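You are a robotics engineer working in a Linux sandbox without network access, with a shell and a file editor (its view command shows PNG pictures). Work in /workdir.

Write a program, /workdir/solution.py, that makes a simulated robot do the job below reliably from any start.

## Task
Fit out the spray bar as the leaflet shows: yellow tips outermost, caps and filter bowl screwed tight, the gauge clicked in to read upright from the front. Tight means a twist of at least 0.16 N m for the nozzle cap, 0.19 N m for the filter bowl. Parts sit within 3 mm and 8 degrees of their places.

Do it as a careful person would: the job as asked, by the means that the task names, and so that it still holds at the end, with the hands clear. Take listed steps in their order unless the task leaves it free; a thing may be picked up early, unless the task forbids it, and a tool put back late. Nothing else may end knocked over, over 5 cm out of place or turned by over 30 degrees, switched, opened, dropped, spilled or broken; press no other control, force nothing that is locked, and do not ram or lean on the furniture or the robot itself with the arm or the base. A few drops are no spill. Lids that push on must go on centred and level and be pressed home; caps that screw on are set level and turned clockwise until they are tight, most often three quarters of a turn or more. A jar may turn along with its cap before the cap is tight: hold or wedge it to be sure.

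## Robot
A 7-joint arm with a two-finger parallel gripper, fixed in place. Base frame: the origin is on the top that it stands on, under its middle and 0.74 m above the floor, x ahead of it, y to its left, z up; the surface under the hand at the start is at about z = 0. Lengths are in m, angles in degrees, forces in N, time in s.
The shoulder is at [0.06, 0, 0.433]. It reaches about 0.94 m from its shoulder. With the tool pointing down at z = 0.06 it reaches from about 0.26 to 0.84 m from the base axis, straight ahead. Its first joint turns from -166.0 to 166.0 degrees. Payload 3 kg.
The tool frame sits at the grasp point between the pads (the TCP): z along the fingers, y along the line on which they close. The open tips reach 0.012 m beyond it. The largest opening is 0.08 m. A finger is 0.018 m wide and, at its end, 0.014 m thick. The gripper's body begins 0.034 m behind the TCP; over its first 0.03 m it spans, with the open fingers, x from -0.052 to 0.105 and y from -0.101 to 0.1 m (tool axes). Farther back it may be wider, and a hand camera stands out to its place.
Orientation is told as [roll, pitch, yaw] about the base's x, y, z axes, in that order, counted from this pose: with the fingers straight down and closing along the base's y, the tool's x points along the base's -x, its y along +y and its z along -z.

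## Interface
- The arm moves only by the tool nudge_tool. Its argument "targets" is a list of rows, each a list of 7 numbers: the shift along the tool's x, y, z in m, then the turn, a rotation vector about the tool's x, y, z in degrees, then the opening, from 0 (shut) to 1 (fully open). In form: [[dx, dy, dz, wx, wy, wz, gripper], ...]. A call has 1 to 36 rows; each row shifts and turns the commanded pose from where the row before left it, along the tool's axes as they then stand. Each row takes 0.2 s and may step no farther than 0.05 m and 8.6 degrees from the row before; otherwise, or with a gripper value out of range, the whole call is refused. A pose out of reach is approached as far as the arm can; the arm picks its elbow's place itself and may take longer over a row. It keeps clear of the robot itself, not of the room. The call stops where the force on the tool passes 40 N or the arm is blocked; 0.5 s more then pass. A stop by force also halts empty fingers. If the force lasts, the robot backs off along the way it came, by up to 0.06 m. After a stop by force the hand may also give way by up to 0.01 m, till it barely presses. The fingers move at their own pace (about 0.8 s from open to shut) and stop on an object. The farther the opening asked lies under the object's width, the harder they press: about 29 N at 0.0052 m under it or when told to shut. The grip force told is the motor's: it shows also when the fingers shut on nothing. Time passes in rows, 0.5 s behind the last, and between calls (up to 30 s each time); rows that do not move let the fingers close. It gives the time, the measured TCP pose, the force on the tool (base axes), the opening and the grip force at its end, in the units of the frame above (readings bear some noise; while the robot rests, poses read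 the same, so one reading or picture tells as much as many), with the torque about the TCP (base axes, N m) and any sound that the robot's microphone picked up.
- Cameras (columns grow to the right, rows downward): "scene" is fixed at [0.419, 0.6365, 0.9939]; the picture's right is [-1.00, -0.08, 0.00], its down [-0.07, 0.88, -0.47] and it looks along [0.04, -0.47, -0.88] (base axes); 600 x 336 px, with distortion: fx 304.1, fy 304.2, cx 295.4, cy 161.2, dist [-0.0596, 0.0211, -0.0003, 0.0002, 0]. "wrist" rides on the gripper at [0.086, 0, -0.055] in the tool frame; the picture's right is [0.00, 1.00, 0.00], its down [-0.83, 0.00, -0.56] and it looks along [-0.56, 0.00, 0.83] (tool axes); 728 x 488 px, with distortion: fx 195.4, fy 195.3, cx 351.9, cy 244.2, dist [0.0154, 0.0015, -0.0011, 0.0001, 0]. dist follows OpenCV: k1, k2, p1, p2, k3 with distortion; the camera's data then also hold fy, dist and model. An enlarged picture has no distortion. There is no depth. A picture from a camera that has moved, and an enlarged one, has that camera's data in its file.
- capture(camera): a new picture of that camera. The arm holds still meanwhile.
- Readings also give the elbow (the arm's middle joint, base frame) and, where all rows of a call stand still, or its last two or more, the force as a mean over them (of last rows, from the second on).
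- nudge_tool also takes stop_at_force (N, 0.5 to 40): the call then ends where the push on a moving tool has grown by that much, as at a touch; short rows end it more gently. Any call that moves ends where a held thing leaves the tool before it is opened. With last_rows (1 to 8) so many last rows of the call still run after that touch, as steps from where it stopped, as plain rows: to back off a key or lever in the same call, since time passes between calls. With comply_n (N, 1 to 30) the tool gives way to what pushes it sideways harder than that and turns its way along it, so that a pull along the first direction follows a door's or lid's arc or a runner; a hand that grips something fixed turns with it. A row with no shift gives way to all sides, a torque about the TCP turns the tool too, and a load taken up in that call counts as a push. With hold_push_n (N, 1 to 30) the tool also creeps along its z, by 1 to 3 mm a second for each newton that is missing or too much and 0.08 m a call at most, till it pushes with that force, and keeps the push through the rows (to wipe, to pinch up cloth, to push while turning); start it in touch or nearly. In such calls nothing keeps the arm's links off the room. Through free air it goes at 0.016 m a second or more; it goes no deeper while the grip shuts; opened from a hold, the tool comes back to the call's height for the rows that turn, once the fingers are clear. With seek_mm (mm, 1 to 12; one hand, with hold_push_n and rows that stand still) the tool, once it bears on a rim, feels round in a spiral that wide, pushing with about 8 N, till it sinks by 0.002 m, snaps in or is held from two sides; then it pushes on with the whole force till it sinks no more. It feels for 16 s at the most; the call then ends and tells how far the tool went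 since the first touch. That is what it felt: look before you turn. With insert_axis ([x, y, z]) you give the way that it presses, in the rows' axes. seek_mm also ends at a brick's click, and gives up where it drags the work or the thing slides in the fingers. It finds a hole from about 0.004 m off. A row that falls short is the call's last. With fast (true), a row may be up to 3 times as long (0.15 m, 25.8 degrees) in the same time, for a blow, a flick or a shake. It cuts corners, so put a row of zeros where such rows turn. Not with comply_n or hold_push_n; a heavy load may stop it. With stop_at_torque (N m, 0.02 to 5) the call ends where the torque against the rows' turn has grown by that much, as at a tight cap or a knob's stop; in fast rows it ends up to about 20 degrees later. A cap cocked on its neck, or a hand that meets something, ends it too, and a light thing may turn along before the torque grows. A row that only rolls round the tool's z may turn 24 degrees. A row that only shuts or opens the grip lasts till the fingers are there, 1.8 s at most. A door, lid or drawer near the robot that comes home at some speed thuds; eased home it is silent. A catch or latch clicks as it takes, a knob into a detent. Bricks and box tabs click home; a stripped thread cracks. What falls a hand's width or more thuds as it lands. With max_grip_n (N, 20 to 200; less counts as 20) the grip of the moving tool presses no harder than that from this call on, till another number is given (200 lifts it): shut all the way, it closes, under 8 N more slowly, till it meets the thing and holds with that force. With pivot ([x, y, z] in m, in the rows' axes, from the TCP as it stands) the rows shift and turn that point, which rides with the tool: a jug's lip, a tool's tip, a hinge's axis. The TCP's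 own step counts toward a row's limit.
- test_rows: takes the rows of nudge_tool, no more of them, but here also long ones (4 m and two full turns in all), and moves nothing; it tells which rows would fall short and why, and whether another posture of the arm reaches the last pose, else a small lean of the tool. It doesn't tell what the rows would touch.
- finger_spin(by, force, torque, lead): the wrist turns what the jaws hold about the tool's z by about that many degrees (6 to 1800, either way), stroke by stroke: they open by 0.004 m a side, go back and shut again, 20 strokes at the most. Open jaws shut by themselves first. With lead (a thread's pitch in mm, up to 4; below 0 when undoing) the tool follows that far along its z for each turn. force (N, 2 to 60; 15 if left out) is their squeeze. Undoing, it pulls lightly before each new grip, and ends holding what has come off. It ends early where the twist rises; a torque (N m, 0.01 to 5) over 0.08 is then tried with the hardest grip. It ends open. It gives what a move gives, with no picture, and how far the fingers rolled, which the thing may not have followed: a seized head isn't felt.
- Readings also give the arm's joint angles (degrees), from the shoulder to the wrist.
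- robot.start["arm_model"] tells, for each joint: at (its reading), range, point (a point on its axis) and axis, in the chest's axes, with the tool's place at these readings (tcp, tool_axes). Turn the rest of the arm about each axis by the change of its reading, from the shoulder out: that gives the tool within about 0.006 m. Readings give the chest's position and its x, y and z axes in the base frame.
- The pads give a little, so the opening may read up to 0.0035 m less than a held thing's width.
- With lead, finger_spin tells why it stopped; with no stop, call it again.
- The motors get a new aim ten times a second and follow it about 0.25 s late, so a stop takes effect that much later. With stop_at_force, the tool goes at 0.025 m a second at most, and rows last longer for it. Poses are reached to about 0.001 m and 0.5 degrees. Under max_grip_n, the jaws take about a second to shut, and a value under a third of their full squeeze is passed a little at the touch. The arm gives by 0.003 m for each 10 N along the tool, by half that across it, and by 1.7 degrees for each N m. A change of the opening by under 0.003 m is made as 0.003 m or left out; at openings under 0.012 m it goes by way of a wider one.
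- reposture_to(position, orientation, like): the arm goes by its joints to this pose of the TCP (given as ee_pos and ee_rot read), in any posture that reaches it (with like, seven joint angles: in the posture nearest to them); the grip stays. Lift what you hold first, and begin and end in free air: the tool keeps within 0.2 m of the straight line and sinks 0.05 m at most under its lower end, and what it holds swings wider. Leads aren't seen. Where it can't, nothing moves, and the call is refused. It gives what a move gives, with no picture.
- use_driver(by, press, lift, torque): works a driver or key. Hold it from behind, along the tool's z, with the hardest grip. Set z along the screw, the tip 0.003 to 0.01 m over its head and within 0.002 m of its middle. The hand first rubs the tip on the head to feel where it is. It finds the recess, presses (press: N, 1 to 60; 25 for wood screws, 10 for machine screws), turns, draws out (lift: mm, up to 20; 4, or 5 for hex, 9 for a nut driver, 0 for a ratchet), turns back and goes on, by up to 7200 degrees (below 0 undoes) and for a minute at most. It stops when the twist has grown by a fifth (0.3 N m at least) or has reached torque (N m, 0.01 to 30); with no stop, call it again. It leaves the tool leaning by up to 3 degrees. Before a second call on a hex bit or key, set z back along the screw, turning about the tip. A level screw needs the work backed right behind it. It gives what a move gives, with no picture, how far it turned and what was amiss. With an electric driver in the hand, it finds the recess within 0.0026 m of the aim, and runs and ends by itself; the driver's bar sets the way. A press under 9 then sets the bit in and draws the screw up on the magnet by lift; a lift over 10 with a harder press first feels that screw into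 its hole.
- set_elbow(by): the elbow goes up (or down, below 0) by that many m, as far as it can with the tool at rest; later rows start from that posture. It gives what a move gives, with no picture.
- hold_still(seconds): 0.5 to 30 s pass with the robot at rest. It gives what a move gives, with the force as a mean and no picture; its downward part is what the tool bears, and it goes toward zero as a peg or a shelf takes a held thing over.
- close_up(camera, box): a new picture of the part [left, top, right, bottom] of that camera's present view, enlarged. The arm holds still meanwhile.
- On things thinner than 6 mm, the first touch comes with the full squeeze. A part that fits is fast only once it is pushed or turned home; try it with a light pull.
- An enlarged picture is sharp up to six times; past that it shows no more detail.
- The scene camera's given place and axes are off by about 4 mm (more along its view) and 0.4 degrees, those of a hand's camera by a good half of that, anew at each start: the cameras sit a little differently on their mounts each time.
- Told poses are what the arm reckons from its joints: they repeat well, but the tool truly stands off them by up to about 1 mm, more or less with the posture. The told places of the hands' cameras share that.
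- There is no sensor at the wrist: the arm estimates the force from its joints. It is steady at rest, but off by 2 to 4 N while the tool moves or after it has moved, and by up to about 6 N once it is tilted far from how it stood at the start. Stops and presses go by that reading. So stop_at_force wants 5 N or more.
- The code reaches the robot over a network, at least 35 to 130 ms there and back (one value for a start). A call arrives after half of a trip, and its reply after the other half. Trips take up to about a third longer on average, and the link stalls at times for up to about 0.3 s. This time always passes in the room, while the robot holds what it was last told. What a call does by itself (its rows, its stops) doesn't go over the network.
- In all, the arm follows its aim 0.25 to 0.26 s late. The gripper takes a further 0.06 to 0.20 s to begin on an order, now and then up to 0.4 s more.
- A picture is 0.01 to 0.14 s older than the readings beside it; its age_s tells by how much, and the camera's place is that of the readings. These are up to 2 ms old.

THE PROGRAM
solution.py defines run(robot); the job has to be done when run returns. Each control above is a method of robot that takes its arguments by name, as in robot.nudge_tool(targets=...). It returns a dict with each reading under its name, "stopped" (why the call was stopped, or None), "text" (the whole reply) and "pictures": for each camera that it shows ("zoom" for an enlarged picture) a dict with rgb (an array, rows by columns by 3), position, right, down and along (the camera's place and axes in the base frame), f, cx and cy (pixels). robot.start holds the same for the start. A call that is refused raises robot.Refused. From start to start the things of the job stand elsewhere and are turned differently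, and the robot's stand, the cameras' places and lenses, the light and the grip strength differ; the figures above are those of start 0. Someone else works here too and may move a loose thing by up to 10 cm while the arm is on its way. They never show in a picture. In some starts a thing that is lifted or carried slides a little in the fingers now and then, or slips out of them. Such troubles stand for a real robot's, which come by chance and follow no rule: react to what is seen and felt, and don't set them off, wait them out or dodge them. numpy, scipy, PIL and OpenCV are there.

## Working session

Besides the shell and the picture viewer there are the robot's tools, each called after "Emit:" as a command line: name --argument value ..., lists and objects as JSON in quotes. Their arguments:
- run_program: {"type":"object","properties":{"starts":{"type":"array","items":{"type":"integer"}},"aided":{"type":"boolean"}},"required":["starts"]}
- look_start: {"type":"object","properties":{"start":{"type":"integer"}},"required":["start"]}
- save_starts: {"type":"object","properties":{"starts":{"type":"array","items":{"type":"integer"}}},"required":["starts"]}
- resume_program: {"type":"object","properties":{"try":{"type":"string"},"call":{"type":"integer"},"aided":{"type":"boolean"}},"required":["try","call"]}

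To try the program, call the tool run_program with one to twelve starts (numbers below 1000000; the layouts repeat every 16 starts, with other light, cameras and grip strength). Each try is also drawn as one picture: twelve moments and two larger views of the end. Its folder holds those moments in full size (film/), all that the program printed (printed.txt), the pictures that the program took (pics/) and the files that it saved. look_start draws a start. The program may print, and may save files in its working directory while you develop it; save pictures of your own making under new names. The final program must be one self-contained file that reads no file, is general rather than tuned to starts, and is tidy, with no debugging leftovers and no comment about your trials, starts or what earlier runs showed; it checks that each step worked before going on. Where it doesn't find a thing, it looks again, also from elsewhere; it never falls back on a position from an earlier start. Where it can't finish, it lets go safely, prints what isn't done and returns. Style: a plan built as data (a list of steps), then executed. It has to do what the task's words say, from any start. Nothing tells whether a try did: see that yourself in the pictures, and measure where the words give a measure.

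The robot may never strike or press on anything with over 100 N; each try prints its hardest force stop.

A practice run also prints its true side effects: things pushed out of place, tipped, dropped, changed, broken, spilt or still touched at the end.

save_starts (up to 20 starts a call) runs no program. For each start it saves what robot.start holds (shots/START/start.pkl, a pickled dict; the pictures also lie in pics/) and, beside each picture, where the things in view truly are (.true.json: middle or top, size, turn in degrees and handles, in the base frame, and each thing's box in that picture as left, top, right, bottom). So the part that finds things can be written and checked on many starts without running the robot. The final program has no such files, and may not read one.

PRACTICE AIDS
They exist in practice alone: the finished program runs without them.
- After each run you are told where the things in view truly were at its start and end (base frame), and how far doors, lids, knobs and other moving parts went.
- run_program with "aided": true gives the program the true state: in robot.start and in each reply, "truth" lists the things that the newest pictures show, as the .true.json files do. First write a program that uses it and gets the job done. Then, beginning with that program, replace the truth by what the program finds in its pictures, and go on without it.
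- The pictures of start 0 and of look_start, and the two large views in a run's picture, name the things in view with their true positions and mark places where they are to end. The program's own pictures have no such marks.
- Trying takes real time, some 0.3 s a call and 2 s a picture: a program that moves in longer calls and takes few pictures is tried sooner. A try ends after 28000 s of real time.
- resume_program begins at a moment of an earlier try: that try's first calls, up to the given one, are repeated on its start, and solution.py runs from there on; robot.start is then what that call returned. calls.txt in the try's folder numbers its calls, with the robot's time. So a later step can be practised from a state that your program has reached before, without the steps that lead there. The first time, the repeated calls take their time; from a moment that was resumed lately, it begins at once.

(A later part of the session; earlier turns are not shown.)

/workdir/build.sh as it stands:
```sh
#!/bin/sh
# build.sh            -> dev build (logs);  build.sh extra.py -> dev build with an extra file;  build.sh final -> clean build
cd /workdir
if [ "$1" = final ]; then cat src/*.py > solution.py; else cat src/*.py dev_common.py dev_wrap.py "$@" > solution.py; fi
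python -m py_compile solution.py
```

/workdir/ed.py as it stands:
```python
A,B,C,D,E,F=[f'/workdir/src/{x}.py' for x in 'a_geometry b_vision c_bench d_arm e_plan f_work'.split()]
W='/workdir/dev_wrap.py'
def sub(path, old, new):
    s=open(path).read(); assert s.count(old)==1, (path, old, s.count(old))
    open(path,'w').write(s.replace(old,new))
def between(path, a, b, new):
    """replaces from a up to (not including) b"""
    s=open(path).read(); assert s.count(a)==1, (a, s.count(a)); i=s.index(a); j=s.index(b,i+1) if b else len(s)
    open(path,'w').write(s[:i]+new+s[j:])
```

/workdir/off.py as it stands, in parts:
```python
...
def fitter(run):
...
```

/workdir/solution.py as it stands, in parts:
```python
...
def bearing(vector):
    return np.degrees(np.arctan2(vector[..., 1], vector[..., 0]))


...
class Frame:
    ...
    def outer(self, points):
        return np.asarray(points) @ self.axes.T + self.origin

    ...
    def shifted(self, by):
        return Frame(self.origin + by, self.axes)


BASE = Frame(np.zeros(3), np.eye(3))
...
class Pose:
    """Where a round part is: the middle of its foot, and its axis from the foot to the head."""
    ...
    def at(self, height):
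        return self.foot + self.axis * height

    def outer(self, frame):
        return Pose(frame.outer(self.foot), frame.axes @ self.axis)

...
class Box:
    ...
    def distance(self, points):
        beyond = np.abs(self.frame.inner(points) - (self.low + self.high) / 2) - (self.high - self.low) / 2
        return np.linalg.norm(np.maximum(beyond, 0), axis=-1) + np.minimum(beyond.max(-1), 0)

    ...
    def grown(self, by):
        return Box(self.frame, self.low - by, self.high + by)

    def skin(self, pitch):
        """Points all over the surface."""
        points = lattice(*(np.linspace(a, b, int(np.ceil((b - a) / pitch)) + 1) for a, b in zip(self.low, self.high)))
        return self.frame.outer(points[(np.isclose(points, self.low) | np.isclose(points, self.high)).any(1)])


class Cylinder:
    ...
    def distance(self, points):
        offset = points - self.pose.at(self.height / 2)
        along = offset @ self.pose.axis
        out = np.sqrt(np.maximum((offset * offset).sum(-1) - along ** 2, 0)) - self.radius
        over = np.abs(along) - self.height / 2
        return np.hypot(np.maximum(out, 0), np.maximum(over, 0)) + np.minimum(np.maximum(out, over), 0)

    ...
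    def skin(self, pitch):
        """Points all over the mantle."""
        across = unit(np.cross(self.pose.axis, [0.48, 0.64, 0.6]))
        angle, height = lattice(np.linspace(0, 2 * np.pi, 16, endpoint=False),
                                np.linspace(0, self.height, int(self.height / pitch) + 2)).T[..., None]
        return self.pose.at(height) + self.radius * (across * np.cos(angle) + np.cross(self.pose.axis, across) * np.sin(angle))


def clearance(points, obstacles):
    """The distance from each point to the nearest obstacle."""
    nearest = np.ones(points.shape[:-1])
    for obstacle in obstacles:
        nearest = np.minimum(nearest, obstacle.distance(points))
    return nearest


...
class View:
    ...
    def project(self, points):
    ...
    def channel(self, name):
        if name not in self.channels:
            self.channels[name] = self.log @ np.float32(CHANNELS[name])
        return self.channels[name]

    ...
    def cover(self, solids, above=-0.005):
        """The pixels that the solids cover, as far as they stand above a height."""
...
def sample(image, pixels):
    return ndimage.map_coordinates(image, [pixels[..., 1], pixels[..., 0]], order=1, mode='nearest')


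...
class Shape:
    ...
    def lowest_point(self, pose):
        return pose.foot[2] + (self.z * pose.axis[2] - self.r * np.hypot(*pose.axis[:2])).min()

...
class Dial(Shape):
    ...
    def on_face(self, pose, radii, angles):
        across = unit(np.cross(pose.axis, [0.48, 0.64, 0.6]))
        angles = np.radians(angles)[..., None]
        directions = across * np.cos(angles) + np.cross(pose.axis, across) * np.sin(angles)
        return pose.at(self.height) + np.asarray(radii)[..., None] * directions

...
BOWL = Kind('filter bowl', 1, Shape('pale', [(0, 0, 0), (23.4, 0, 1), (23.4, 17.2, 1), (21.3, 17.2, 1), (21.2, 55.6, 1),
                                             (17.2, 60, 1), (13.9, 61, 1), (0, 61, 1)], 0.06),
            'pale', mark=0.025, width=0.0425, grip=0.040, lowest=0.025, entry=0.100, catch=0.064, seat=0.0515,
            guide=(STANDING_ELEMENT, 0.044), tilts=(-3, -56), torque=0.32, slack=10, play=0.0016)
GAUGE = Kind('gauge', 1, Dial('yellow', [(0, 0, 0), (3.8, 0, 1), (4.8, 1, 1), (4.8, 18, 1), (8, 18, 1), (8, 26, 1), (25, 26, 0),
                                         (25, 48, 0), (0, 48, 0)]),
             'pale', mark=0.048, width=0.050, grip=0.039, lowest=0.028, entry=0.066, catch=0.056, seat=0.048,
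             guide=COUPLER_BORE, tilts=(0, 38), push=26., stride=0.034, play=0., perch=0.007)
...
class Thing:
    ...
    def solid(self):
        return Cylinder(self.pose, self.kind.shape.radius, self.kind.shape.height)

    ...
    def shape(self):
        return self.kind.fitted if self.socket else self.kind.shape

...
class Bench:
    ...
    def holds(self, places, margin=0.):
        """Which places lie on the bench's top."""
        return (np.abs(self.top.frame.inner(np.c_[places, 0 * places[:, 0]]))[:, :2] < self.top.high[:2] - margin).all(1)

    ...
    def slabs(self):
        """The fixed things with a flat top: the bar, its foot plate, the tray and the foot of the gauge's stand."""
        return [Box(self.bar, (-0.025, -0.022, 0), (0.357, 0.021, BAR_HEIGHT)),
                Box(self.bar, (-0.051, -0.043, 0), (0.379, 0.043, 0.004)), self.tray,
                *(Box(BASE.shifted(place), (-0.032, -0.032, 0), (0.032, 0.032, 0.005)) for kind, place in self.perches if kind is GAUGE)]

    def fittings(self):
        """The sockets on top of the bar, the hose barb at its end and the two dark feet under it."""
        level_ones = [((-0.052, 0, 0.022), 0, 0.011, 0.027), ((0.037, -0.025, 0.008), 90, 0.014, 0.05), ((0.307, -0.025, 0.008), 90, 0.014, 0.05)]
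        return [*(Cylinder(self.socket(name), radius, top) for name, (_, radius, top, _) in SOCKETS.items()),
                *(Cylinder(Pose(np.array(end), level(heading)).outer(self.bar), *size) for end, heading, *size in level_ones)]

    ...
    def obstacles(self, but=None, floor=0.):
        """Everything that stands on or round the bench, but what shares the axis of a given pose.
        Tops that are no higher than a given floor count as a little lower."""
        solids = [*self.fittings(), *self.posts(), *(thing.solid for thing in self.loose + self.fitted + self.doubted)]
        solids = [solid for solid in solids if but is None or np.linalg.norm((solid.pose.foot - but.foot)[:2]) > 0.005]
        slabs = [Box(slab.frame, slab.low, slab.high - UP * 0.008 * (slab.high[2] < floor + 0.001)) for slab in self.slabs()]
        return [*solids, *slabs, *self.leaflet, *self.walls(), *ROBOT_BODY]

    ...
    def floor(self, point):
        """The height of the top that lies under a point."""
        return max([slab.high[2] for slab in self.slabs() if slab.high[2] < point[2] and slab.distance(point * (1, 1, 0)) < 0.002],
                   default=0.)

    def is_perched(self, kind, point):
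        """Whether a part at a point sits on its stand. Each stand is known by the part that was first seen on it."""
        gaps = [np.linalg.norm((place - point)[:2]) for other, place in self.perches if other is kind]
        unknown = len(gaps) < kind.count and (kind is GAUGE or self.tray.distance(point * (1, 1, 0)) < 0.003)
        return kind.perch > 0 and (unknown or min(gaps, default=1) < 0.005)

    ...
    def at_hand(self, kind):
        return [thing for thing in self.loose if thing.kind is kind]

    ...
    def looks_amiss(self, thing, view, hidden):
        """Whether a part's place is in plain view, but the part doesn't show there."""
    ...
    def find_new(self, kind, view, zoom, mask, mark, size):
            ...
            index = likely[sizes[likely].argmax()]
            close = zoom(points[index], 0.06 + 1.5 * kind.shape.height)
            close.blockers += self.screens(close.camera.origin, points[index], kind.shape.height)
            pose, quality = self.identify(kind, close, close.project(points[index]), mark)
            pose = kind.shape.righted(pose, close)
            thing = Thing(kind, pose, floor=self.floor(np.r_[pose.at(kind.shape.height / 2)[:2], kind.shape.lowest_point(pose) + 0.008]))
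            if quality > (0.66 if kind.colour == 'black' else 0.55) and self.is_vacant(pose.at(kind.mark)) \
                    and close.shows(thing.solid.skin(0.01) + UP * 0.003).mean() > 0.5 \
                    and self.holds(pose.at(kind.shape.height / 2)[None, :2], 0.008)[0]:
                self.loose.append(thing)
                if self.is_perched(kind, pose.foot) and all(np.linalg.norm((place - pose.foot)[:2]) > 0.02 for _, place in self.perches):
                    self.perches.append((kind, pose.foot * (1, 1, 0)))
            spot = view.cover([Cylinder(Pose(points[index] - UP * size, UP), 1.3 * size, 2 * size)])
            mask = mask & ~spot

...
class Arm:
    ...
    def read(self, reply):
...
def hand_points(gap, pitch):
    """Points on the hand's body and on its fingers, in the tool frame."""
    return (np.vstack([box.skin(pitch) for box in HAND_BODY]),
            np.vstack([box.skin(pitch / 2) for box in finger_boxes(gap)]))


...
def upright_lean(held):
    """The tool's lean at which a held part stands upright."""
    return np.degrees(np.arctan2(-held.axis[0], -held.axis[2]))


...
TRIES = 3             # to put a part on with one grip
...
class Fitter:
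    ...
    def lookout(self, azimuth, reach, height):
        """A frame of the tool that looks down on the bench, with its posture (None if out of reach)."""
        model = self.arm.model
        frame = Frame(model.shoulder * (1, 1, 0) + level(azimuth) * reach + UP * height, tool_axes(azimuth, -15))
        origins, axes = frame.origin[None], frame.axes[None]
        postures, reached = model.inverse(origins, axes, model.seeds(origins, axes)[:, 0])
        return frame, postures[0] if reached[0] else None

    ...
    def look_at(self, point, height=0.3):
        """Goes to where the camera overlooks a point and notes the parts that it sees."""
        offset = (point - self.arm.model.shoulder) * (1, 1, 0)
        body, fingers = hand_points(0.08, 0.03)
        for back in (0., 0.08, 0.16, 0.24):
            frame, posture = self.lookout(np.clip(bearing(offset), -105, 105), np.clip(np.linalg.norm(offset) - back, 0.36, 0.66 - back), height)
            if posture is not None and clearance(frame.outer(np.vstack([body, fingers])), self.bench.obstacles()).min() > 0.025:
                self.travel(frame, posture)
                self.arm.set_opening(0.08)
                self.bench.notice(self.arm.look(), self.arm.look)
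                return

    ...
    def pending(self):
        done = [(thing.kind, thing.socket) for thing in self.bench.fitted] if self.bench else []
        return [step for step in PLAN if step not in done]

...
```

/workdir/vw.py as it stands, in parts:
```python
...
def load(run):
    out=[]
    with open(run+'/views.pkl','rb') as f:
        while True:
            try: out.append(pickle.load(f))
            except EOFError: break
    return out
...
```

```bash
cd /workdir; ./build.sh final; wc -l solution.py; awk 'length>130{print FILENAME":"FNR": "length}' src/*.py | wc -l; awk 'length>120{print FILENAME":"FNR": "length}' src/*.py | wc -l; python -m pyflakes solution.py 2>&1 | head; python - <<'P'
import ast,re,collections
s=open('/workdir/solution.py').read()
t=ast.parse(s)
names=set()
for n in ast.walk(t):
    if isinstance(n,(ast.FunctionDef,ast.ClassDef)): names.add(n.name)
    if isinstance(n,ast.Name) and isinstance(n.ctx,ast.Store): names.add(n.id)
    if isinstance(n,ast.Attribute) and isinstance(n.ctx,ast.Store): names.add(n.attr)
    if isinstance(n,ast.arg): names.add(n.arg)
for n in sorted(names):
    c=len(re.findall(r'\b'+n+r'\b',s))
    if c<2: print('once',n)
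# unused locals/args
for f in ast.walk(t):
    if isinstance(f,ast.FunctionDef):
        st={n.id for n in ast.walk(f) if isinstance(n,ast.Name) and isinstance(n.ctx,ast.Store)}|{a.arg for a in f.args.args}
        ld={n.id for n in ast.walk(f) if isinstance(n,ast.Name) and isinstance(n.ctx,ast.Load)}
        u=st-ld-{'_','self'}
        if u: print(f.name,u)
P
awk 'length>130{print FILENAME":"FNR": "$0}' src/*.py
```

```text
2061 solution.py
13
61
python3.13: No module named pyflakes
once __matmul__
once __post_init__
righted {'view'}
src/b_vision.py:293:         dark = sample(view.channel('dark'), view.project(self.on_face(pose, radii, zero + self.TICK_ANGLES[:, None, None] + sides)))
src/c_bench.py:225:                 *(Box(BASE.shifted(place), (-0.032, -0.032, 0), (0.032, 0.032, 0.005)) for kind, place in self.perches if kind is GAUGE)]
src/c_bench.py:229:         level_ones = [((-0.052, 0, 0.022), 0, 0.011, 0.027), ((0.037, -0.025, 0.008), 90, 0.014, 0.05), ((0.307, -0.025, 0.008), 90, 0.014, 0.05)]
src/c_bench.py:272:         return max([slab.high[2] for slab in self.slabs() if slab.high[2] < point[2] and slab.distance(point * (1, 1, 0)) < 0.002],
src/c_bench.py:321:             fittings, bar = (view.cover(solids, -0.005 if neutral else kind.mark) for solids in (self.fittings(), [body] + [plate] * neutral))
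src/c_bench.py:322:             hidden = screens | fittings | view.cover([stand.grown(0.006) for stand in {GAUGE: stands[:1], BOWL: stands}.get(kind, [])])
src/c_bench.py:351:             known = [Cylinder(Pose(thing.pose.at(-0.004), thing.pose.axis), thing.kind.shape.radius + 0.004, thing.kind.shape.height + 0.008)
src/c_bench.py:367:             thing = Thing(kind, pose, floor=self.floor(np.r_[pose.at(kind.shape.height / 2)[:2], kind.shape.lowest_point(pose) + 0.008]))
src/c_bench.py:372:                 if self.is_perched(kind, pose.foot) and all(np.linalg.norm((place - pose.foot)[:2]) > 0.02 for _, place in self.perches):
src/e_plan.py:121:         for shift, loaded in ((0 * lifts, False), (lifts, False), *((lifts + (hovers - lifts) * k / 4, True) for k in range(1, 5))):
src/e_plan.py:174:         costs = np.maximum(costs[row], hover_costs) + 3 * np.maximum(1 - spare / 0.012, 0) ** 2 + aside / 500 + np.hypot(*hovers[:, :2].T)
src/f_work.py:130:             frame, posture = self.lookout(np.clip(bearing(offset), -105, 105), np.clip(np.linalg.norm(offset) - back, 0.36, 0.66 - back), height)
src/f_work.py:351:         if load.askew or load.tries >= TRIES or (kind.torque and abs(upright_lean(load.held)) > 3) or (kind is GAUGE and load.needle is None):
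```

```bash
cd /workdir; cp solution.py /tmp/before.py; awk 'length>124 && length<=130{print FILENAME":"FNR": "$0}' src/*.py
```

```text
src/a_geometry.py:148:         return self.pose.at(height) + self.radius * (across * np.cos(angle) + np.cross(self.pose.axis, across) * np.sin(angle))
src/c_bench.py:45: TIP_OUTLINE = [(0, 0, 0), (10.5, 0, 1), (10.5, 3.1, 1), (9.7, 4, 1), (7.8, 4, 1), (7.8, 17.6, 1), (4.9, 22, 1), (2.5, 22, 1),
src/c_bench.py:51: SEALED_STRAINER = Shape('red', [(0, 24, 0), *STRAINER_HEAD[:2], (10.5, 35.4, 0), (9.9, 36, 0), (5.2, 36, 0), *STRAINER_HEAD[3:]])
src/c_bench.py:55: STRAINER = Kind('strainer', 4, Shape('red', [(0, 0, 0), (5.5, 0, 1), (6.5, 1.5, 1), (6.5, 6.2, 1), (6.5, 20, 0), (6.5, 24, 1),
src/c_bench.py:72: ELEMENT = Kind('filter element', 1, Shape('green', [(0, 0, 0), (11.6, 0, 1), (13, 1.5, 1), (13, 14, 1), *ELEMENT_HEAD], 0.08),
src/c_bench.py:79: GAUGE = Kind('gauge', 1, Dial('yellow', [(0, 0, 0), (3.8, 0, 1), (4.8, 1, 1), (4.8, 18, 1), (8, 18, 1), (8, 26, 1), (25, 26, 0),
src/c_bench.py:231:                 *(Cylinder(Pose(np.array(end), level(heading)).outer(self.bar), *size) for end, heading, *size in level_ones)]
src/c_bench.py:239:                       ([(0, 0.011, 0.028)] if kind is GAUGE else [(0, 0.0075, 0.015), (0, 0.0045, 0.025), (0.052, 0.012, 0.02)])]
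src/c_bench.py:245:         sides = sorted(np.vstack([np.eye(3)[:2], -np.eye(3)[:2]]), key=lambda side: np.abs(side) @ self.top.high - side @ robot)
src/c_bench.py:246:         return [Box(self.top.frame.shifted(self.top.frame.axes @ side * (np.abs(side) @ self.top.high + 2)), [-2] * 3, [2] * 3)
src/c_bench.py:254:         slabs = [Box(slab.frame, slab.low, slab.high - UP * 0.008 * (slab.high[2] < floor + 0.001)) for slab in self.slabs()]
src/c_bench.py:324:             doubtful = [thing for thing in self.at_hand(kind) if thing is not but and self.looks_amiss(thing, view, hidden | bar)]
src/c_bench.py:330:                 if self.missing(kind) and self.is_vacant(thing.pose.at(kind.mark)) and (spot & mask).sum() > 0.1 * spot.sum():
src/c_bench.py:359:             likely = np.flatnonzero(self.holds(points[:, :2], 0.008) & (sizes > 0.45 * size) & (sizes < 2.2 * kind.shape.radius))
src/d_arm.py:64:         balls += [(tcp - pointing * back, radius) for back, radius in ((0.13, 0.047), (0.17, 0.05), (0.21, 0.055), (0.25, 0.05))]
src/e_plan.py:133:         return (np.maximum(14 - margin, 0) ** 2).sum(1) / 100 + (stretched / 14) ** 2 + np.abs(postures[:, [2, 4]]).sum(1) / 200
src/e_plan.py:177:             found.setdefault(indices[k], Way(goals[indices[k]], UP * lift, hovers[k], postures[k], gap, costs[k], indices[k]))
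src/e_plan.py:210:         return self.approaches(thing, goals, [thing.solid, *self.bench.obstacles(pose, thing.floor)], length + 0.014, askew=True)
src/e_plan.py:220:             axes = turn(trials[:, :1] * UP) @ turn(trials[:, 1:2] * (0, -1, 0)) @ TOOL_DOWN @ turn(trials[:, 2:3] * (1, 0, 0))
src/e_plan.py:231:             spare = np.minimum(room(origins[rows], axes[rows], points, [self.bench.top, thing.solid, *obstacles], -0.02), 0.008)
src/e_plan.py:302:         blends += list(ends + (high - ends) * self.chance.random((scatter, 2, 7)) + self.chance.normal(0, 15, (scatter, 2, 7)))
src/f_work.py:131:             if posture is not None and clearance(frame.outer(np.vstack([body, fingers])), self.bench.obstacles()).min() > 0.025:
src/f_work.py:138:         """Looks all over the bench, from near to far, until a part of that kind turns up; last at those that were doubted."""
src/f_work.py:181:         view = self.arm.look(load.held.outer(self.arm.tool).at(shape.height / 2), max(shape.height, 2 * shape.radius) + 0.035)
src/f_work.py:298:         self.load = Load(kind, held if askew else between_pads(held), arm.opening, askew, tries=TRIES if thing.socket else 0)
src/f_work.py:407:             if (self.load and self.is_holding()) or np.linalg.norm(self.arm.tool.origin - way.goal.origin - way.hover) > 0.02:
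src/f_work.py:600:         print(f'Stopped because {reason}. Not done:', ', '.join(f'{kind.name} on {socket}' for kind, socket in fitter.pending()))
```

```bash
cd /workdir; python - <<'P'
from ed import *
sub(B, """        dark = sample(view.channel('dark'), view.project(self.on_face(pose, radii, zero + self.TICK_ANGLES[:, None, None] + sides)))
""", """        patches = self.on_face(pose, radii, zero + self.TICK_ANGLES[:, None, None] + sides)
        dark = sample(view.channel('dark'), view.project(patches))
""")
sub(C, """                *(Box(BASE.shifted(place), (-0.032, -0.032, 0), (0.032, 0.032, 0.005)) for kind, place in self.perches if kind is GAUGE)]
""", """                *(Box(BASE.shifted(place), (-0.032, -0.032, 0), (0.032, 0.032, 0.005))
                  for kind, place in self.perches if kind is GAUGE)]
""")
sub(C, """        level_ones = [((-0.052, 0, 0.022), 0, 0.011, 0.027), ((0.037, -0.025, 0.008), 90, 0.014, 0.05), ((0.307, -0.025, 0.008), 90, 0.014, 0.05)]
""", """        level_ones = [((-0.052, 0, 0.022), 0, 0.011, 0.027),
                      ((0.037, -0.025, 0.008), 90, 0.014, 0.05), ((0.307, -0.025, 0.008), 90, 0.014, 0.05)]
""")
sub(C, """        return max([slab.high[2] for slab in self.slabs() if slab.high[2] < point[2] and slab.distance(point * (1, 1, 0)) < 0.002],
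                   default=0.)
""", """        return max([slab.high[2] for slab in self.slabs()
                    if slab.high[2] < point[2] and slab.distance(point * (1, 1, 0)) < 0.002], default=0.)
""")
sub(C, """            fittings, bar = (view.cover(solids, -0.005 if neutral else kind.mark) for solids in (self.fittings(), [body] + [plate] * neutral))
            hidden = screens | fittings | view.cover([stand.grown(0.006) for stand in {GAUGE: stands[:1], BOWL: stands}.get(kind, [])])
""", """            fittings, bar = (view.cover(solids, -0.005 if neutral else kind.mark)
                             for solids in (self.fittings(), [body] + [plate] * neutral))
            look_alikes = {GAUGE: stands[:1], BOWL: stands}.get(kind, [])
            hidden = screens | fittings | view.cover([stand.grown(0.006) for stand in look_alikes])
""")
sub(C, """            known = [Cylinder(Pose(thing.pose.at(-0.004), thing.pose.axis), thing.kind.shape.radius + 0.004, thing.kind.shape.height + 0.008)
                     for thing in self.loose + self.fitted + self.doubted
""", """            known = [thing.solid.grown(0.004) for thing in self.loose + self.fitted + self.doubted
""")
sub(A, """    def skin(self, pitch):
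        \"\"\"Points all over the mantle.\"\"\"""", """    def grown(self, by):
        return Cylinder(Pose(self.pose.at(-by), self.pose.axis), self.radius + by, self.height + 2 * by)

    def skin(self, pitch):
        \"\"\"Points all over the mantle.\"\"\"""")
sub(C, """            thing = Thing(kind, pose, floor=self.floor(np.r_[pose.at(kind.shape.height / 2)[:2], kind.shape.lowest_point(pose) + 0.008]))
""", """            middle = pose.at(kind.shape.height / 2)
            thing = Thing(kind, pose, floor=self.floor(np.r_[middle[:2], kind.shape.lowest_point(pose) + 0.008]))
""")
sub(C, """                    and self.holds(pose.at(kind.shape.height / 2)[None, :2], 0.008)[0]:
""", """                    and self.holds(middle[None, :2], 0.008)[0]:
""")
sub(C, """                if self.is_perched(kind, pose.foot) and all(np.linalg.norm((place - pose.foot)[:2]) > 0.02 for _, place in self.perches):
""", """                if self.is_perched(kind, pose.foot) \\
                        and all(np.linalg.norm((place - pose.foot)[:2]) > 0.02 for _, place in self.perches):
""")
sub(C, """            doubtful = [thing for thing in self.at_hand(kind) if thing is not but and self.looks_amiss(thing, view, hidden | bar)]
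""", """            doubtful = [thing for thing in self.at_hand(kind)
                        if thing is not but and self.looks_amiss(thing, view, hidden | bar)]
""")
sub(E, """        for shift, loaded in ((0 * lifts, False), (lifts, False), *((lifts + (hovers - lifts) * k / 4, True) for k in range(1, 5))):
""", """        above = [(lifts + (hovers - lifts) * k / 4, True) for k in range(1, 5)]
        for shift, loaded in ((0 * lifts, False), (lifts, False), *above):
""")
sub(E, """        costs = np.maximum(costs[row], hover_costs) + 3 * np.maximum(1 - spare / 0.012, 0) ** 2 + aside / 500 + np.hypot(*hovers[:, :2].T)
""", """        costs = (np.maximum(costs[row], hover_costs) + 3 * np.maximum(1 - spare / 0.012, 0) ** 2
                 + aside / 500 + np.hypot(*hovers[:, :2].T))
""")
sub(F, """            frame, posture = self.lookout(np.clip(bearing(offset), -105, 105), np.clip(np.linalg.norm(offset) - back, 0.36, 0.66 - back), height)
            if posture is not None and clearance(frame.outer(np.vstack([body, fingers])), self.bench.obstacles()).min() > 0.025:
""", """            reach = np.clip(np.linalg.norm(offset) - back, 0.36, 0.66 - back)
            frame, posture = self.lookout(np.clip(bearing(offset), -105, 105), reach, height)
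            if posture is not None and clearance(frame.outer(hand), self.bench.obstacles()).min() > 0.025:
""")
sub(F, """        body, fingers = hand_points(0.08, 0.03)
""", """        hand = np.vstack(hand_points(0.08, 0.03))
""")
sub(F, """        if load.askew or load.tries >= TRIES or (kind.torque and abs(upright_lean(load.held)) > 3) or (kind is GAUGE and load.needle is None):
""", """        cocked = kind.torque and abs(upright_lean(load.held)) > 3
        if load.askew or cocked or load.tries >= TRIES or (kind is GAUGE and load.needle is None):
""")
sub(F, """        print(f'Stopped because {reason}. Not done:', ', '.join(f'{kind.name} on {socket}' for kind, socket in fitter.pending()))
""", """        left = ', '.join(f'{kind.name} on {socket}' for kind, socket in fitter.pending())
        print(f'Stopped because {reason}. Not done: {left}.')
""")
P
./build.sh final; cp -r src src_bak10; awk 'length>130' solution.py | wc -l; grep -n "print\|open(" solution.py
```

```text
0
2076:        print(f'Stopped because {reason}. Not done: {left}.')
```

Emit:
run_program --starts '[200,201,202,203,204,205,206,207,208,209,210,211]'

```text
start 200: the program ran to its end; ended at 1582 s after 816 calls; force stops 0; side effects: none; picture: runs/050_start200/film.png
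truly, at the start (base frame, m): nozzle strainer middle [0.634, 0.177, 0.022], turned 95.0 degrees; nozzle seal middle [0.758, 0.427, 0.017], turned -135.0 degrees; yellow spray tip middle [0.413, -0.088, 0.011], turned -103.0 degrees; nozzle strainer middle [0.599, 0.124, 0.022], turned 38.0 degrees; nozzle seal middle [0.726, 0.395, 0.017], turned -135.0 degrees; blue spray tip middle [0.168, -0.051, 0.011], turned -155.0 degrees; nozzle strainer middle [0.461, 0.418, 0.022], turned 85.0 degrees; nozzle seal middle [0.694, 0.363, 0.017], turned -135.0 degrees; blue spray tip middle [0.307, -0.035, 0.011], turned -101.0 degrees; nozzle strainer middle [0.865, 0.172, 0.022], turned -86.0 degrees; nozzle seal middle [0.662, 0.331, 0.017], turned -135.0 degrees; yellow spray tip middle [0.216, -0.192, 0.011], turned -142.0 degrees; filter element middle [0.399, 0.132, 0.028], turned 81.0 degrees; nozzle cap middle [0.239, 0.002, 0.014], turned -121.0 degrees; nozzle cap middle [0.265, -0.113, 0.014], turned 129.0 degrees; nozzle cap middle [0.362, -0.155, 0.014], turned 17.0 degrees
truly, at the end (base frame, m): yellow spray tip middle [0.54, 0.186, 0.097], turned -64.0 degrees; blue spray tip middle [0.448, 0.094, 0.097], turned -165.0 degrees; blue spray tip middle [0.493, 0.139, 0.097], turned -131.0 degrees; yellow spray tip middle [0.402, 0.048, 0.097], turned -81.0 degrees; filter element middle [0.593, 0.238, 0.072], turned -29.0 degrees; nozzle cap middle [0.54, 0.186, 0.079], turned -54.0 degrees; nozzle cap middle [0.448, 0.094, 0.08], turned 145.0 degrees; nozzle cap middle [0.494, 0.14, 0.079], turned -37.0 degrees; nozzle cap middle [0.402, 0.048, 0.079], turned -147.0 degrees; filter bowl middle [0.592, 0.238, 0.082], turned 20.0 degrees; pressure gauge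 middle [0.354, 0.0, 0.072], turned -135.0 degrees; leaflet middle [0.655, -0.085, 0.133], turned -135.0 degrees

start 201: the program ran to its end; ended at 1507 s after 858 calls; force stops 0; side effects: none; picture: runs/050_start201/film.png
truly, at the start (base frame, m): nozzle strainer middle [0.562, 0.015, 0.022], turned -172.0 degrees; nozzle seal middle [0.687, 0.286, 0.017], turned -135.0 degrees; yellow spray tip middle [0.145, -0.215, 0.011], turned -107.0 degrees; nozzle strainer middle [0.496, 0.184, 0.022], turned -135.0 degrees; nozzle seal middle [0.655, 0.254, 0.017], turned -135.0 degrees; nozzle strainer middle [0.392, 0.255, 0.022], turned 125.0 degrees; nozzle seal middle [0.623, 0.222, 0.017], turned -135.0 degrees; blue spray tip middle [0.219, -0.161, 0.011], turned -128.0 degrees; nozzle strainer middle [0.46, -0.102, 0.022], turned 36.0 degrees; nozzle seal middle [0.591, 0.19, 0.017], turned -135.0 degrees; filter element middle [0.731, 0.378, 0.028], turned -35.0 degrees; nozzle cap middle [0.149, -0.141, 0.014], turned -107.0 degrees; nozzle cap middle [0.173, -0.297, 0.014], turned -156.0 degrees; nozzle cap middle [0.331, -0.297, 0.014], turned -145.0 degrees; nozzle cap middle [0.271, -0.34, 0.014], turned -118.0 degrees; filter bowl middle [0.405, 0.151, 0.023], turned -72.0 degrees
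truly, at the end (base frame, m): yellow spray tip middle [0.469, 0.044, 0.097], turned -38.0 degrees; blue spray tip middle [0.423, -0.001, 0.097], turned -37.0 degrees; blue spray tip middle [0.377, -0.048, 0.097], turned -37.0 degrees; yellow spray tip middle [0.331, -0.094, 0.097], turned -80.0 degrees; filter element middle [0.521, 0.096, 0.072], turned -55.0 degrees; nozzle cap middle [0.331, -0.093, 0.079], turned -132.0 degrees; nozzle cap middle [0.377, -0.047, 0.079], turned 158.0 degrees; nozzle cap middle [0.469, 0.045, 0.079], turned 163.0 degrees; nozzle cap middle [0.423, -0.001, 0.08], turned -56.0 degrees; filter bowl middle [0.521, 0.097, 0.082], turned -176.0 degrees; pressure gauge middle [0.283, -0.141, 0.072], turned -135.0 degrees; leaflet middle [0.659, -0.135, 0.133], turned -136.0 degrees

start 202: the program ran to its end; ended at 1638 s after 912 calls; force stops 0; side effects: none; picture: runs/050_start202/film.png
truly, at the start (base frame, m): nozzle strainer middle [0.743, -0.45, 0.022], turned -61.0 degrees; nozzle seal middle [0.837, -0.284, 0.017], turned 180.0 degrees; yellow spray tip middle [0.111, -0.388, 0.011], turned 151.0 degrees; nozzle strainer middle [0.606, -0.387, 0.022], turned 64.0 degrees; nozzle seal middle [0.792, -0.284, 0.017], turned 180.0 degrees; blue spray tip middle [-0.041, -0.241, 0.011], turned -35.0 degrees; nozzle strainer middle [0.612, -0.194, 0.022], turned -22.0 degrees; nozzle seal middle [0.747, -0.284, 0.017], turned 180.0 degrees; blue spray tip middle [0.173, -0.171, 0.011], turned -176.0 degrees; nozzle strainer middle [0.881, -0.231, 0.022], turned 148.0 degrees; nozzle seal middle [0.702, -0.284, 0.017], turned 180.0 degrees; yellow spray tip middle [0.018, -0.213, 0.011], turned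 149.0 degrees; filter element middle [0.674, -0.03, 0.028], turned -37.0 degrees; nozzle cap middle [0.25, -0.423, 0.014], turned -148.0 degrees; nozzle cap middle [0.098, -0.216, 0.014], turned 155.0 degrees; nozzle cap middle [0.125, -0.33, 0.014], turned -25.0 degrees
truly, at the end (base frame, m): yellow spray tip middle [0.513, -0.3, 0.097], turned 136.0 degrees; blue spray tip middle [0.384, -0.3, 0.097], turned 34.0 degrees; blue spray tip middle [0.448, -0.3, 0.097], turned 144.0 degrees; yellow spray tip middle [0.318, -0.301, 0.097], turned -161.0 degrees; filter element middle [0.588, -0.3, 0.072], turned -67.0 degrees; nozzle cap middle [0.513, -0.3, 0.08], turned -113.0 degrees; nozzle cap middle [0.383, -0.3, 0.079], turned -56.0 degrees; nozzle cap middle [0.448, -0.3, 0.08], turned 7.0 degrees; nozzle cap middle [0.318, -0.3, 0.079], turned 129.0 degrees; filter bowl middle [0.587, -0.3, 0.082], turned 144.0 degrees; pressure gauge middle [0.25, -0.3, 0.072], turned -180.0 degrees; leaflet middle [0.432, -0.572, 0.133], turned -179.0 degrees

start 203: the program ran to its end; ended at 1508 s after 850 calls; force stops 0; side effects: none; picture: runs/050_start203/film.png
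truly, at the start (base frame, m): nozzle strainer middle [0.756, 0.093, 0.022], turned -15.0 degrees; nozzle seal middle [0.722, 0.321, 0.017], turned -135.0 degrees; yellow spray tip middle [0.189, -0.066, 0.011], turned -116.0 degrees; nozzle strainer middle [0.85, 0.276, 0.022], turned 82.0 degrees; nozzle seal middle [0.69, 0.289, 0.017], turned -135.0 degrees; blue spray tip middle [0.237, -0.312, 0.011], turned -126.0 degrees; nozzle strainer middle [0.42, 0.363, 0.022], turned -125.0 degrees; nozzle seal middle [0.659, 0.257, 0.017], turned -135.0 degrees; blue spray tip middle [0.242, -0.078, 0.011], turned -117.0 degrees; nozzle strainer middle [0.311, 0.069, 0.022], turned 27.0 degrees; nozzle seal middle [0.627, 0.225, 0.017], turned -135.0 degrees; yellow spray tip middle [0.148, -0.261, 0.011], turned -132.0 degrees; filter element middle [0.499, -0.107, 0.028], turned 117.0 degrees; nozzle cap middle [0.304, -0.176, 0.014], turned -160.0 degrees; nozzle cap middle [0.158, -0.141, 0.014], turned -105.0 degrees; nozzle cap middle [0.276, -0.246, 0.014], turned -132.0 degrees
truly, at the end (base frame, m): yellow spray tip middle [0.367, -0.058, 0.097], turned -136.0 degrees; blue spray tip middle [0.459, 0.034, 0.097], turned -67.0 degrees; blue spray tip middle [0.412, -0.012, 0.097], turned -67.0 degrees; yellow spray tip middle [0.505, 0.08, 0.097], turned -52.0 degrees; filter element middle [0.557, 0.133, 0.072], turned 137.0 degrees; nozzle cap middle [0.504, 0.08, 0.079], turned -142.0 degrees; nozzle cap middle [0.366, -0.058, 0.079], turned -158.0 degrees; nozzle cap middle [0.458, 0.034, 0.079], turned 177.0 degrees; nozzle cap middle [0.412, -0.012, 0.079], turned -175.0 degrees; filter bowl middle [0.556, 0.132, 0.082], turned -165.0 degrees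; pressure gauge middle [0.318, -0.106, 0.072], turned -135.0 degrees; leaflet middle [0.633, -0.173, 0.133], turned -135.0 degrees

start 204: the program ran to its end; ended at 1558 s after 890 calls; force stops 0; side effects: none; picture: runs/050_start204/film.png
truly, at the start (base frame, m): nozzle strainer middle [0.623, 0.408, 0.022], turned -72.0 degrees; nozzle seal middle [0.687, 0.286, 0.017], turned -135.0 degrees; yellow spray tip middle [0.144, -0.162, 0.011], turned -147.0 degrees; nozzle strainer middle [0.685, 0.0, 0.022], turned 96.0 degrees; nozzle seal middle [0.655, 0.254, 0.017], turned -135.0 degrees; blue spray tip middle [0.062, -0.235, 0.011], turned -144.0 degrees; nozzle strainer middle [0.776, 0.056, 0.022], turned -20.0 degrees; nozzle seal middle [0.623, 0.222, 0.017], turned -135.0 degrees; blue spray tip middle [0.17, -0.198, 0.011], turned -157.0 degrees; nozzle strainer middle [0.676, 0.097, 0.022], turned 13.0 degrees; nozzle seal middle [0.591, 0.19, 0.017], turned -135.0 degrees; yellow spray tip middle [0.052, -0.169, 0.011], turned -107.0 degrees; filter element middle [0.364, 0.136, 0.028], turned 27.0 degrees; nozzle cap middle [0.316, -0.215, 0.014], turned -153.0 degrees; nozzle cap middle [0.225, -0.25, 0.014], turned -74.0 degrees; nozzle cap middle [0.261, -0.3, 0.014], turned -25.0 degrees
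truly, at the end (base frame, m): yellow spray tip middle [0.469, 0.045, 0.097], turned -68.0 degrees; blue spray tip middle [0.377, -0.047, 0.097], turned 158.0 degrees; blue spray tip middle [0.422, -0.002, 0.097], turned -57.0 degrees; yellow spray tip middle [0.331, -0.093, 0.097], turned -35.0 degrees; filter element middle [0.522, 0.097, 0.072], turned 18.0 degrees; nozzle cap middle [0.469, 0.045, 0.079], turned 157.0 degrees; nozzle cap middle [0.423, -0.001, 0.079], turned -118.0 degrees; nozzle cap middle [0.377, -0.047, 0.08], turned -161.0 degrees; nozzle cap middle [0.331, -0.093, 0.08], turned -49.0 degrees; filter bowl middle [0.521, 0.097, 0.082], turned -159.0 degrees; pressure gauge middle [0.283, -0.141, 0.072], turned -135.0 degrees; leaflet middle [0.558, -0.23, 0.133], turned -138.0 degrees

start 205: the program ran to its end; ended at 1548 s after 820 calls; force stops 0; side effects: none; picture: runs/050_start205/film.png
truly, at the start (base frame, m): nozzle strainer middle [0.875, -0.194, 0.022], turned 116.0 degrees; nozzle seal middle [0.787, -0.284, 0.017], turned 180.0 degrees; nozzle strainer middle [0.555, -0.156, 0.022], turned 177.0 degrees; nozzle seal middle [0.742, -0.284, 0.017], turned 180.0 degrees; nozzle strainer middle [0.539, -0.429, 0.022], turned -90.0 degrees; nozzle seal middle [0.697, -0.284, 0.017], turned 180.0 degrees; blue spray tip middle [0.132, -0.247, 0.011], turned -5.0 degrees; nozzle strainer middle [0.406, -0.413, 0.022], turned -102.0 degrees; nozzle seal middle [0.652, -0.284, 0.017], turned 180.0 degrees; yellow spray tip middle [0.028, -0.26, 0.011], turned -159.0 degrees; filter element middle [0.367, -0.154, 0.028], turned -13.0 degrees; nozzle cap middle [0.065, -0.319, 0.014], turned -180.0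 degrees; nozzle cap middle [0.01, -0.338, 0.014], turned 166.0 degrees; nozzle cap middle [0.07, -0.407, 0.014], turned -176.0 degrees; nozzle cap middle [0.092, -0.477, 0.014], turned 150.0 degrees; filter bowl middle [0.459, -0.193, 0.023], turned 174.0 degrees
truly, at the end (base frame, m): yellow spray tip middle [0.464, -0.3, 0.097], turned -106.0 degrees; blue spray tip middle [0.333, -0.3, 0.097], turned 44.0 degrees; blue spray tip middle [0.398, -0.301, 0.097], turned -49.0 degrees; yellow spray tip middle [0.268, -0.301, 0.097], turned -119.0 degrees; filter element middle [0.537, -0.3, 0.072], turned -13.0 degrees; nozzle cap middle [0.463, -0.3, 0.079], turned 158.0 degrees; nozzle cap middle [0.268, -0.3, 0.079], turned 74.0 degrees; nozzle cap middle [0.398, -0.3, 0.079], turned 130.0 degrees; nozzle cap middle [0.333, -0.3, 0.08], turned 171.0 degrees; filter bowl middle [0.537, -0.3, 0.082], turned 102.0 degrees; pressure gauge middle [0.2, -0.3, 0.072], turned -180.0 degrees; leaflet middle [0.375, -0.569, 0.133], turned 180.0 degrees

start 206: the program ran to its end; ended at 1528 s after 836 calls; force stops 0; side effects: none; picture: runs/050_start206/film.png
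truly, at the start (base frame, m): nozzle strainer middle [0.447, 0.313, 0.022], turned 92.0 degrees; nozzle seal middle [0.758, 0.356, 0.017], turned -135.0 degrees; yellow spray tip middle [0.264, -0.058, 0.011], turned -138.0 degrees; nozzle strainer middle [0.527, 0.312, 0.022], turned -104.0 degrees; nozzle seal middle [0.726, 0.324, 0.017], turned -135.0 degrees; nozzle strainer middle [0.741, 0.116, 0.022], turned -102.0 degrees; nozzle seal middle [0.694, 0.292, 0.017], turned -135.0 degrees; blue spray tip middle [0.322, -0.026, 0.011], turned -133.0 degrees; nozzle strainer middle [0.581, 0.021, 0.022], turned -49.0 degrees; nozzle seal middle [0.662, 0.261, 0.017], turned -135.0 degrees; yellow spray tip middle [0.221, -0.142, 0.011], turned -111.0 degrees; filter element middle [0.371, 0.032, 0.028], turned 93.0 degrees; nozzle cap middle [0.401, -0.177, 0.014], turned -104.0 degrees; nozzle cap middle [0.235, -0.222, 0.014], turned -157.0 degrees; nozzle cap middle [0.4, -0.275, 0.014], turned -120.0 degrees; nozzle cap middle [0.319, -0.167, 0.014], turned -112.0 degrees
truly, at the end (base frame, m): yellow spray tip middle [0.54, 0.115, 0.097], turned -158.0 degrees; blue spray tip middle [0.494, 0.069, 0.097], turned -90.0 degrees; blue spray tip middle [0.448, 0.023, 0.097], turned 39.0 degrees; yellow spray tip middle [0.402, -0.023, 0.097], turned -52.0 degrees; filter element middle [0.593, 0.168, 0.072], turned 133.0 degrees; nozzle cap middle [0.54, 0.115, 0.079], turned -172.0 degrees; nozzle cap middle [0.402, -0.023, 0.079], turned 150.0 degrees; nozzle cap middle [0.448, 0.023, 0.079], turned 177.0 degrees; nozzle cap middle [0.494, 0.069, 0.079], turned -154.0 degrees; filter bowl middle [0.592, 0.168, 0.082], turned -145.0 degrees; pressure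 gauge middle [0.354, -0.071, 0.072], turned -135.0 degrees; leaflet middle [0.667, -0.137, 0.133], turned -135.0 degrees

start 207: the program ran to its end; ended at 1468 s after 794 calls; force stops 0; side effects: none; picture: runs/050_start207/film.png
truly, at the start (base frame, m): nozzle strainer middle [0.447, 0.594, 0.022], turned 25.0 degrees; nozzle seal middle [0.284, 0.687, 0.017], turned -90.0 degrees; yellow spray tip middle [0.327, -0.092, 0.011], turned -114.0 degrees; nozzle strainer middle [0.036, 0.449, 0.022], turned 115.0 degrees; nozzle seal middle [0.284, 0.642, 0.017], turned -90.0 degrees; blue spray tip middle [0.223, -0.198, 0.011], turned -179.0 degrees; nozzle strainer middle [0.261, 0.359, 0.026], turned -113.0 degrees; nozzle seal middle [0.284, 0.597, 0.017], turned -90.0 degrees; blue spray tip middle [0.263, 0.01, 0.011], turned -104.0 degrees; nozzle strainer middle [0.333, 0.208, 0.026], turned 75.0 degrees; nozzle seal middle [0.284, 0.553, 0.017], turned -90.0 degrees; yellow spray tip middle [0.244, -0.04, 0.011], turned -72.0 degrees; filter element middle [0.546, 0.631, 0.028], turned -133.0 degrees; nozzle cap middle [0.329, -0.011, 0.014], turned -98.0 degrees; nozzle cap middle [0.48, -0.083, 0.014], turned -168.0 degrees; nozzle cap middle [0.513, 0.008, 0.014], turned -74.0 degrees
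truly, at the end (base frame, m): yellow spray tip middle [0.3, 0.168, 0.097], turned -55.0 degrees; blue spray tip middle [0.3, 0.234, 0.097], turned -80.0 degrees; blue spray tip middle [0.3, 0.298, 0.097], turned -104.0 degrees; yellow spray tip middle [0.3, 0.363, 0.097], turned -51.0 degrees; filter element middle [0.299, 0.437, 0.072], turned -73.0 degrees; nozzle cap middle [0.3, 0.363, 0.079], turned -129.0 degrees; nozzle cap middle [0.3, 0.168, 0.079], turned 137.0 degrees; nozzle cap middle [0.3, 0.298, 0.08], turned -118.0 degrees; nozzle cap middle [0.3, 0.233, 0.079], turned -140.0 degrees; filter bowl middle [0.3, 0.437, 0.082], turned -117.0 degrees; pressure gauge middle [0.3, 0.1, 0.072], turned -90.0 degrees; leaflet middle [0.502, 0.298, 0.133], turned -87.0 degrees

start 208: the program ran to its end; ended at 1620 s after 902 calls; force stops 0; side effects: none; picture: runs/050_start208/film.png
truly, at the start (base frame, m): nozzle strainer middle [0.378, 0.166, 0.022], turned 48.0 degrees; nozzle seal middle [0.687, 0.285, 0.017], turned -135.0 degrees; nozzle strainer middle [0.605, 0.024, 0.022], turned 160.0 degrees; nozzle seal middle [0.655, 0.253, 0.017], turned -135.0 degrees; blue spray tip middle [0.195, -0.266, 0.011], turned 174.0 degrees; nozzle strainer middle [0.388, 0.232, 0.022], turned 172.0 degrees; nozzle seal middle [0.623, 0.222, 0.017], turned -135.0 degrees; blue spray tip middle [0.175, -0.215, 0.011], turned -165.0 degrees; nozzle strainer middle [0.829, 0.14, 0.022], turned 47.0 degrees; nozzle seal middle [0.591, 0.19, 0.017], turned -135.0 degrees; filter element middle [0.548, 0.387, 0.028], turned -129.0 degrees; nozzle cap middle [0.24, -0.226, 0.014], turned -151.0 degrees; nozzle cap middle [0.14,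 -0.313, 0.014], turned -141.0 degrees; nozzle cap middle [0.372, -0.352, 0.014], turned -138.0 degrees; nozzle cap middle [0.294, -0.308, 0.014], turned 63.0 degrees; filter bowl middle [0.348, 0.087, 0.023], turned 11.0 degrees
truly, at the end (base frame, m): yellow spray tip middle [0.469, 0.044, 0.097], turned -162.0 degrees; blue spray tip middle [0.378, -0.047, 0.097], turned -147.0 degrees; blue spray tip middle [0.423, -0.002, 0.097], turned -105.0 degrees; yellow spray tip middle [0.331, -0.093, 0.097], turned -62.0 degrees; filter element middle [0.522, 0.097, 0.072], turned -159.0 degrees; nozzle cap middle [0.469, 0.045, 0.079], turned -167.0 degrees; nozzle cap middle [0.377, -0.047, 0.079], turned -170.0 degrees; nozzle cap middle [0.331, -0.093, 0.079], turned -134.0 degrees; nozzle cap middle [0.423, -0.001, 0.079], turned 5.0 degrees; filter bowl middle [0.521, 0.097, 0.082], turned -175.0 degrees; pressure gauge middle [0.283, -0.141, 0.072], turned -135.0 degrees; leaflet middle [0.597, -0.208, 0.133], turned -135.0 degrees

start 209: the program ran to its end; ended at 1717 s after 899 calls; force stops 0; side effects: none; picture: runs/050_start209/film.png
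truly, at the start (base frame, m): nozzle strainer middle [0.747, -0.488, 0.022], turned -161.0 degrees; nozzle seal middle [0.787, -0.284, 0.017], turned 180.0 degrees; yellow spray tip middle [0.146, -0.166, 0.011], turned -109.0 degrees; nozzle strainer middle [0.733, -0.197, 0.022], turned -104.0 degrees; nozzle seal middle [0.742, -0.284, 0.017], turned 180.0 degrees; blue spray tip middle [-0.067, -0.384, 0.011], turned -167.0 degrees; nozzle strainer middle [0.565, -0.183, 0.022], turned -172.0 degrees; nozzle seal middle [0.697, -0.284, 0.017], turned 180.0 degrees; blue spray tip middle [0.123, -0.223, 0.011], turned -152.0 degrees; nozzle strainer middle [0.321, -0.205, 0.022], turned 72.0 degrees; nozzle seal middle [0.652, -0.284, 0.017], turned 180.0 degrees; yellow spray tip middle [0.093, -0.4, 0.011], turned 179.0 degrees; filter element middle [0.602, -0.348, 0.028], turned -172.0 degrees; nozzle cap middle [0.178, -0.47, 0.014], turned -168.0 degrees; nozzle cap middle [-0.008, -0.317, 0.014], turned 74.0 degrees; nozzle cap middle [0.105, -0.325, 0.014], turned -168.0 degrees
truly, at the end (base frame, m): yellow spray tip middle [0.267, -0.3, 0.097], turned -129.0 degrees; blue spray tip middle [0.333, -0.3, 0.097], turned -107.0 degrees; blue spray tip middle [0.397, -0.3, 0.097], turned -162.0 degrees; yellow spray tip middle [0.462, -0.3, 0.097], turned -130.0 degrees; filter element middle [0.537, -0.301, 0.072], turned -172.0 degrees; nozzle cap middle [0.463, -0.3, 0.079], turned 114.0 degrees; nozzle cap middle [0.333, -0.3, 0.079], turned 18.0 degrees; nozzle cap middle [0.398, -0.3, 0.079], turned 172.0 degrees; nozzle cap middle [0.268, -0.3, 0.079], turned 153.0 degrees; filter bowl middle [0.537, -0.3, 0.082], turned 161.0 degrees; pressure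 gauge middle [0.2, -0.3, 0.072], turned -180.0 degrees; leaflet middle [0.467, -0.53, 0.133], turned -173.0 degrees

start 210: the program ran to its end; ended at 1567 s after 820 calls; force stops 0; side effects: none; picture: runs/050_start210/film.png
truly, at the start (base frame, m): nozzle strainer middle [0.431, 0.41, 0.022], turned 102.0 degrees; nozzle seal middle [0.284, 0.687, 0.017], turned -90.0 degrees; nozzle strainer middle [0.391, 0.467, 0.022], turned -6.0 degrees; nozzle seal middle [0.284, 0.642, 0.017], turned -90.0 degrees; nozzle strainer middle [0.202, 0.737, 0.022], turned 171.0 degrees; nozzle seal middle [0.284, 0.597, 0.017], turned -90.0 degrees; blue spray tip middle [0.387, 0.111, 0.011], turned -71.0 degrees; nozzle strainer middle [0.222, 0.278, 0.022], turned 155.0 degrees; nozzle seal middle [0.284, 0.553, 0.017], turned -90.0 degrees; yellow spray tip middle [0.26, -0.07, 0.011], turned -80.0 degrees; filter element middle [0.396, 0.303, 0.028], turned -81.0 degrees; nozzle cap middle [0.461, -0.003, 0.014], turned -86.0 degrees; nozzle cap middle [0.209, -0.103, 0.014], turned -92.0 degrees; nozzle cap middle [0.337, 0.02, 0.014], turned -60.0 degrees; nozzle cap middle [0.345, -0.087, 0.014], turned -72.0 degrees; filter bowl middle [0.193, 0.517, 0.023], turned -121.0 degrees
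truly, at the end (base frame, m): yellow spray tip middle [0.301, 0.169, 0.097], turned 3.0 degrees; blue spray tip middle [0.301, 0.233, 0.097], turned -17.0 degrees; blue spray tip middle [0.3, 0.298, 0.097], turned -41.0 degrees; yellow spray tip middle [0.3, 0.364, 0.097], turned -40.0 degrees; filter element middle [0.3, 0.437, 0.072], turned -51.0 degrees; nozzle cap middle [0.3, 0.298, 0.079], turned -142.0 degrees; nozzle cap middle [0.3, 0.168, 0.079], turned 30.0 degrees; nozzle cap middle [0.3, 0.363, 0.079], turned -56.0 degrees; nozzle cap middle [0.3, 0.233, 0.079], turned -108.0 degrees; filter bowl middle [0.3, 0.437, 0.082], turned 112.0 degrees; pressure gauge middle [0.3, 0.1, 0.072], turned -90.0 degrees; leaflet middle [0.557, 0.364, 0.133], turned -91.0 degrees

start 211: the program ran to its end; ended at 1471 s after 809 calls; force stops 0; side effects: none; picture: runs/050_start211/film.png
truly, at the start (base frame, m): nozzle strainer middle [0.817, -0.384, 0.022], turned 32.0 degrees; nozzle seal middle [0.787, -0.284, 0.017], turned 180.0 degrees; yellow spray tip middle [0.125, -0.167, 0.011], turned -180.0 degrees; nozzle strainer middle [0.701, -0.162, 0.022], turned -108.0 degrees; nozzle seal middle [0.742, -0.284, 0.017], turned 180.0 degrees; blue spray tip middle [-0.06, -0.257, 0.011], turned -176.0 degrees; nozzle strainer middle [0.446, -0.413, 0.022], turned 14.0 degrees; nozzle seal middle [0.697, -0.284, 0.017], turned 180.0 degrees; blue spray tip middle [0.166, -0.206, 0.011], turned -158.0 degrees; nozzle strainer middle [0.552, -0.395, 0.022], turned -100.0 degrees; nozzle seal middle [0.652, -0.284, 0.017], turned 180.0 degrees; yellow spray tip middle [0.023, -0.238, 0.011], turned -178.0 degrees; filter element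 middle [0.875, -0.184, 0.028], turned -18.0 degrees; nozzle cap middle [0.075, -0.215, 0.014], turned -164.0 degrees; nozzle cap middle [-0.001, -0.325, 0.014], turned 168.0 degrees; nozzle cap middle [0.124, -0.389, 0.014], turned -10.0 degrees
truly, at the end (base frame, m): yellow spray tip middle [0.268, -0.3, 0.097], turned 159.0 degrees; blue spray tip middle [0.399, -0.3, 0.097], turned -106.0 degrees; blue spray tip middle [0.332, -0.3, 0.097], turned 174.0 degrees; yellow spray tip middle [0.463, -0.301, 0.097], turned -111.0 degrees; filter element middle [0.538, -0.3, 0.072], turned -88.0 degrees; nozzle cap middle [0.398, -0.3, 0.079], turned -9.0 degrees; nozzle cap middle [0.268, -0.3, 0.079], turned 119.0 degrees; nozzle cap middle [0.463, -0.3, 0.079], turned -67.0 degrees; nozzle cap middle [0.333, -0.3, 0.079], turned 163.0 degrees; filter bowl middle [0.537, -0.3, 0.082], turned 159.0 degrees; pressure gauge middle [0.2, -0.3, 0.072], turned 180.0 degrees; leaflet middle [0.396, -0.575, 0.133], turned 179.0 degrees
```

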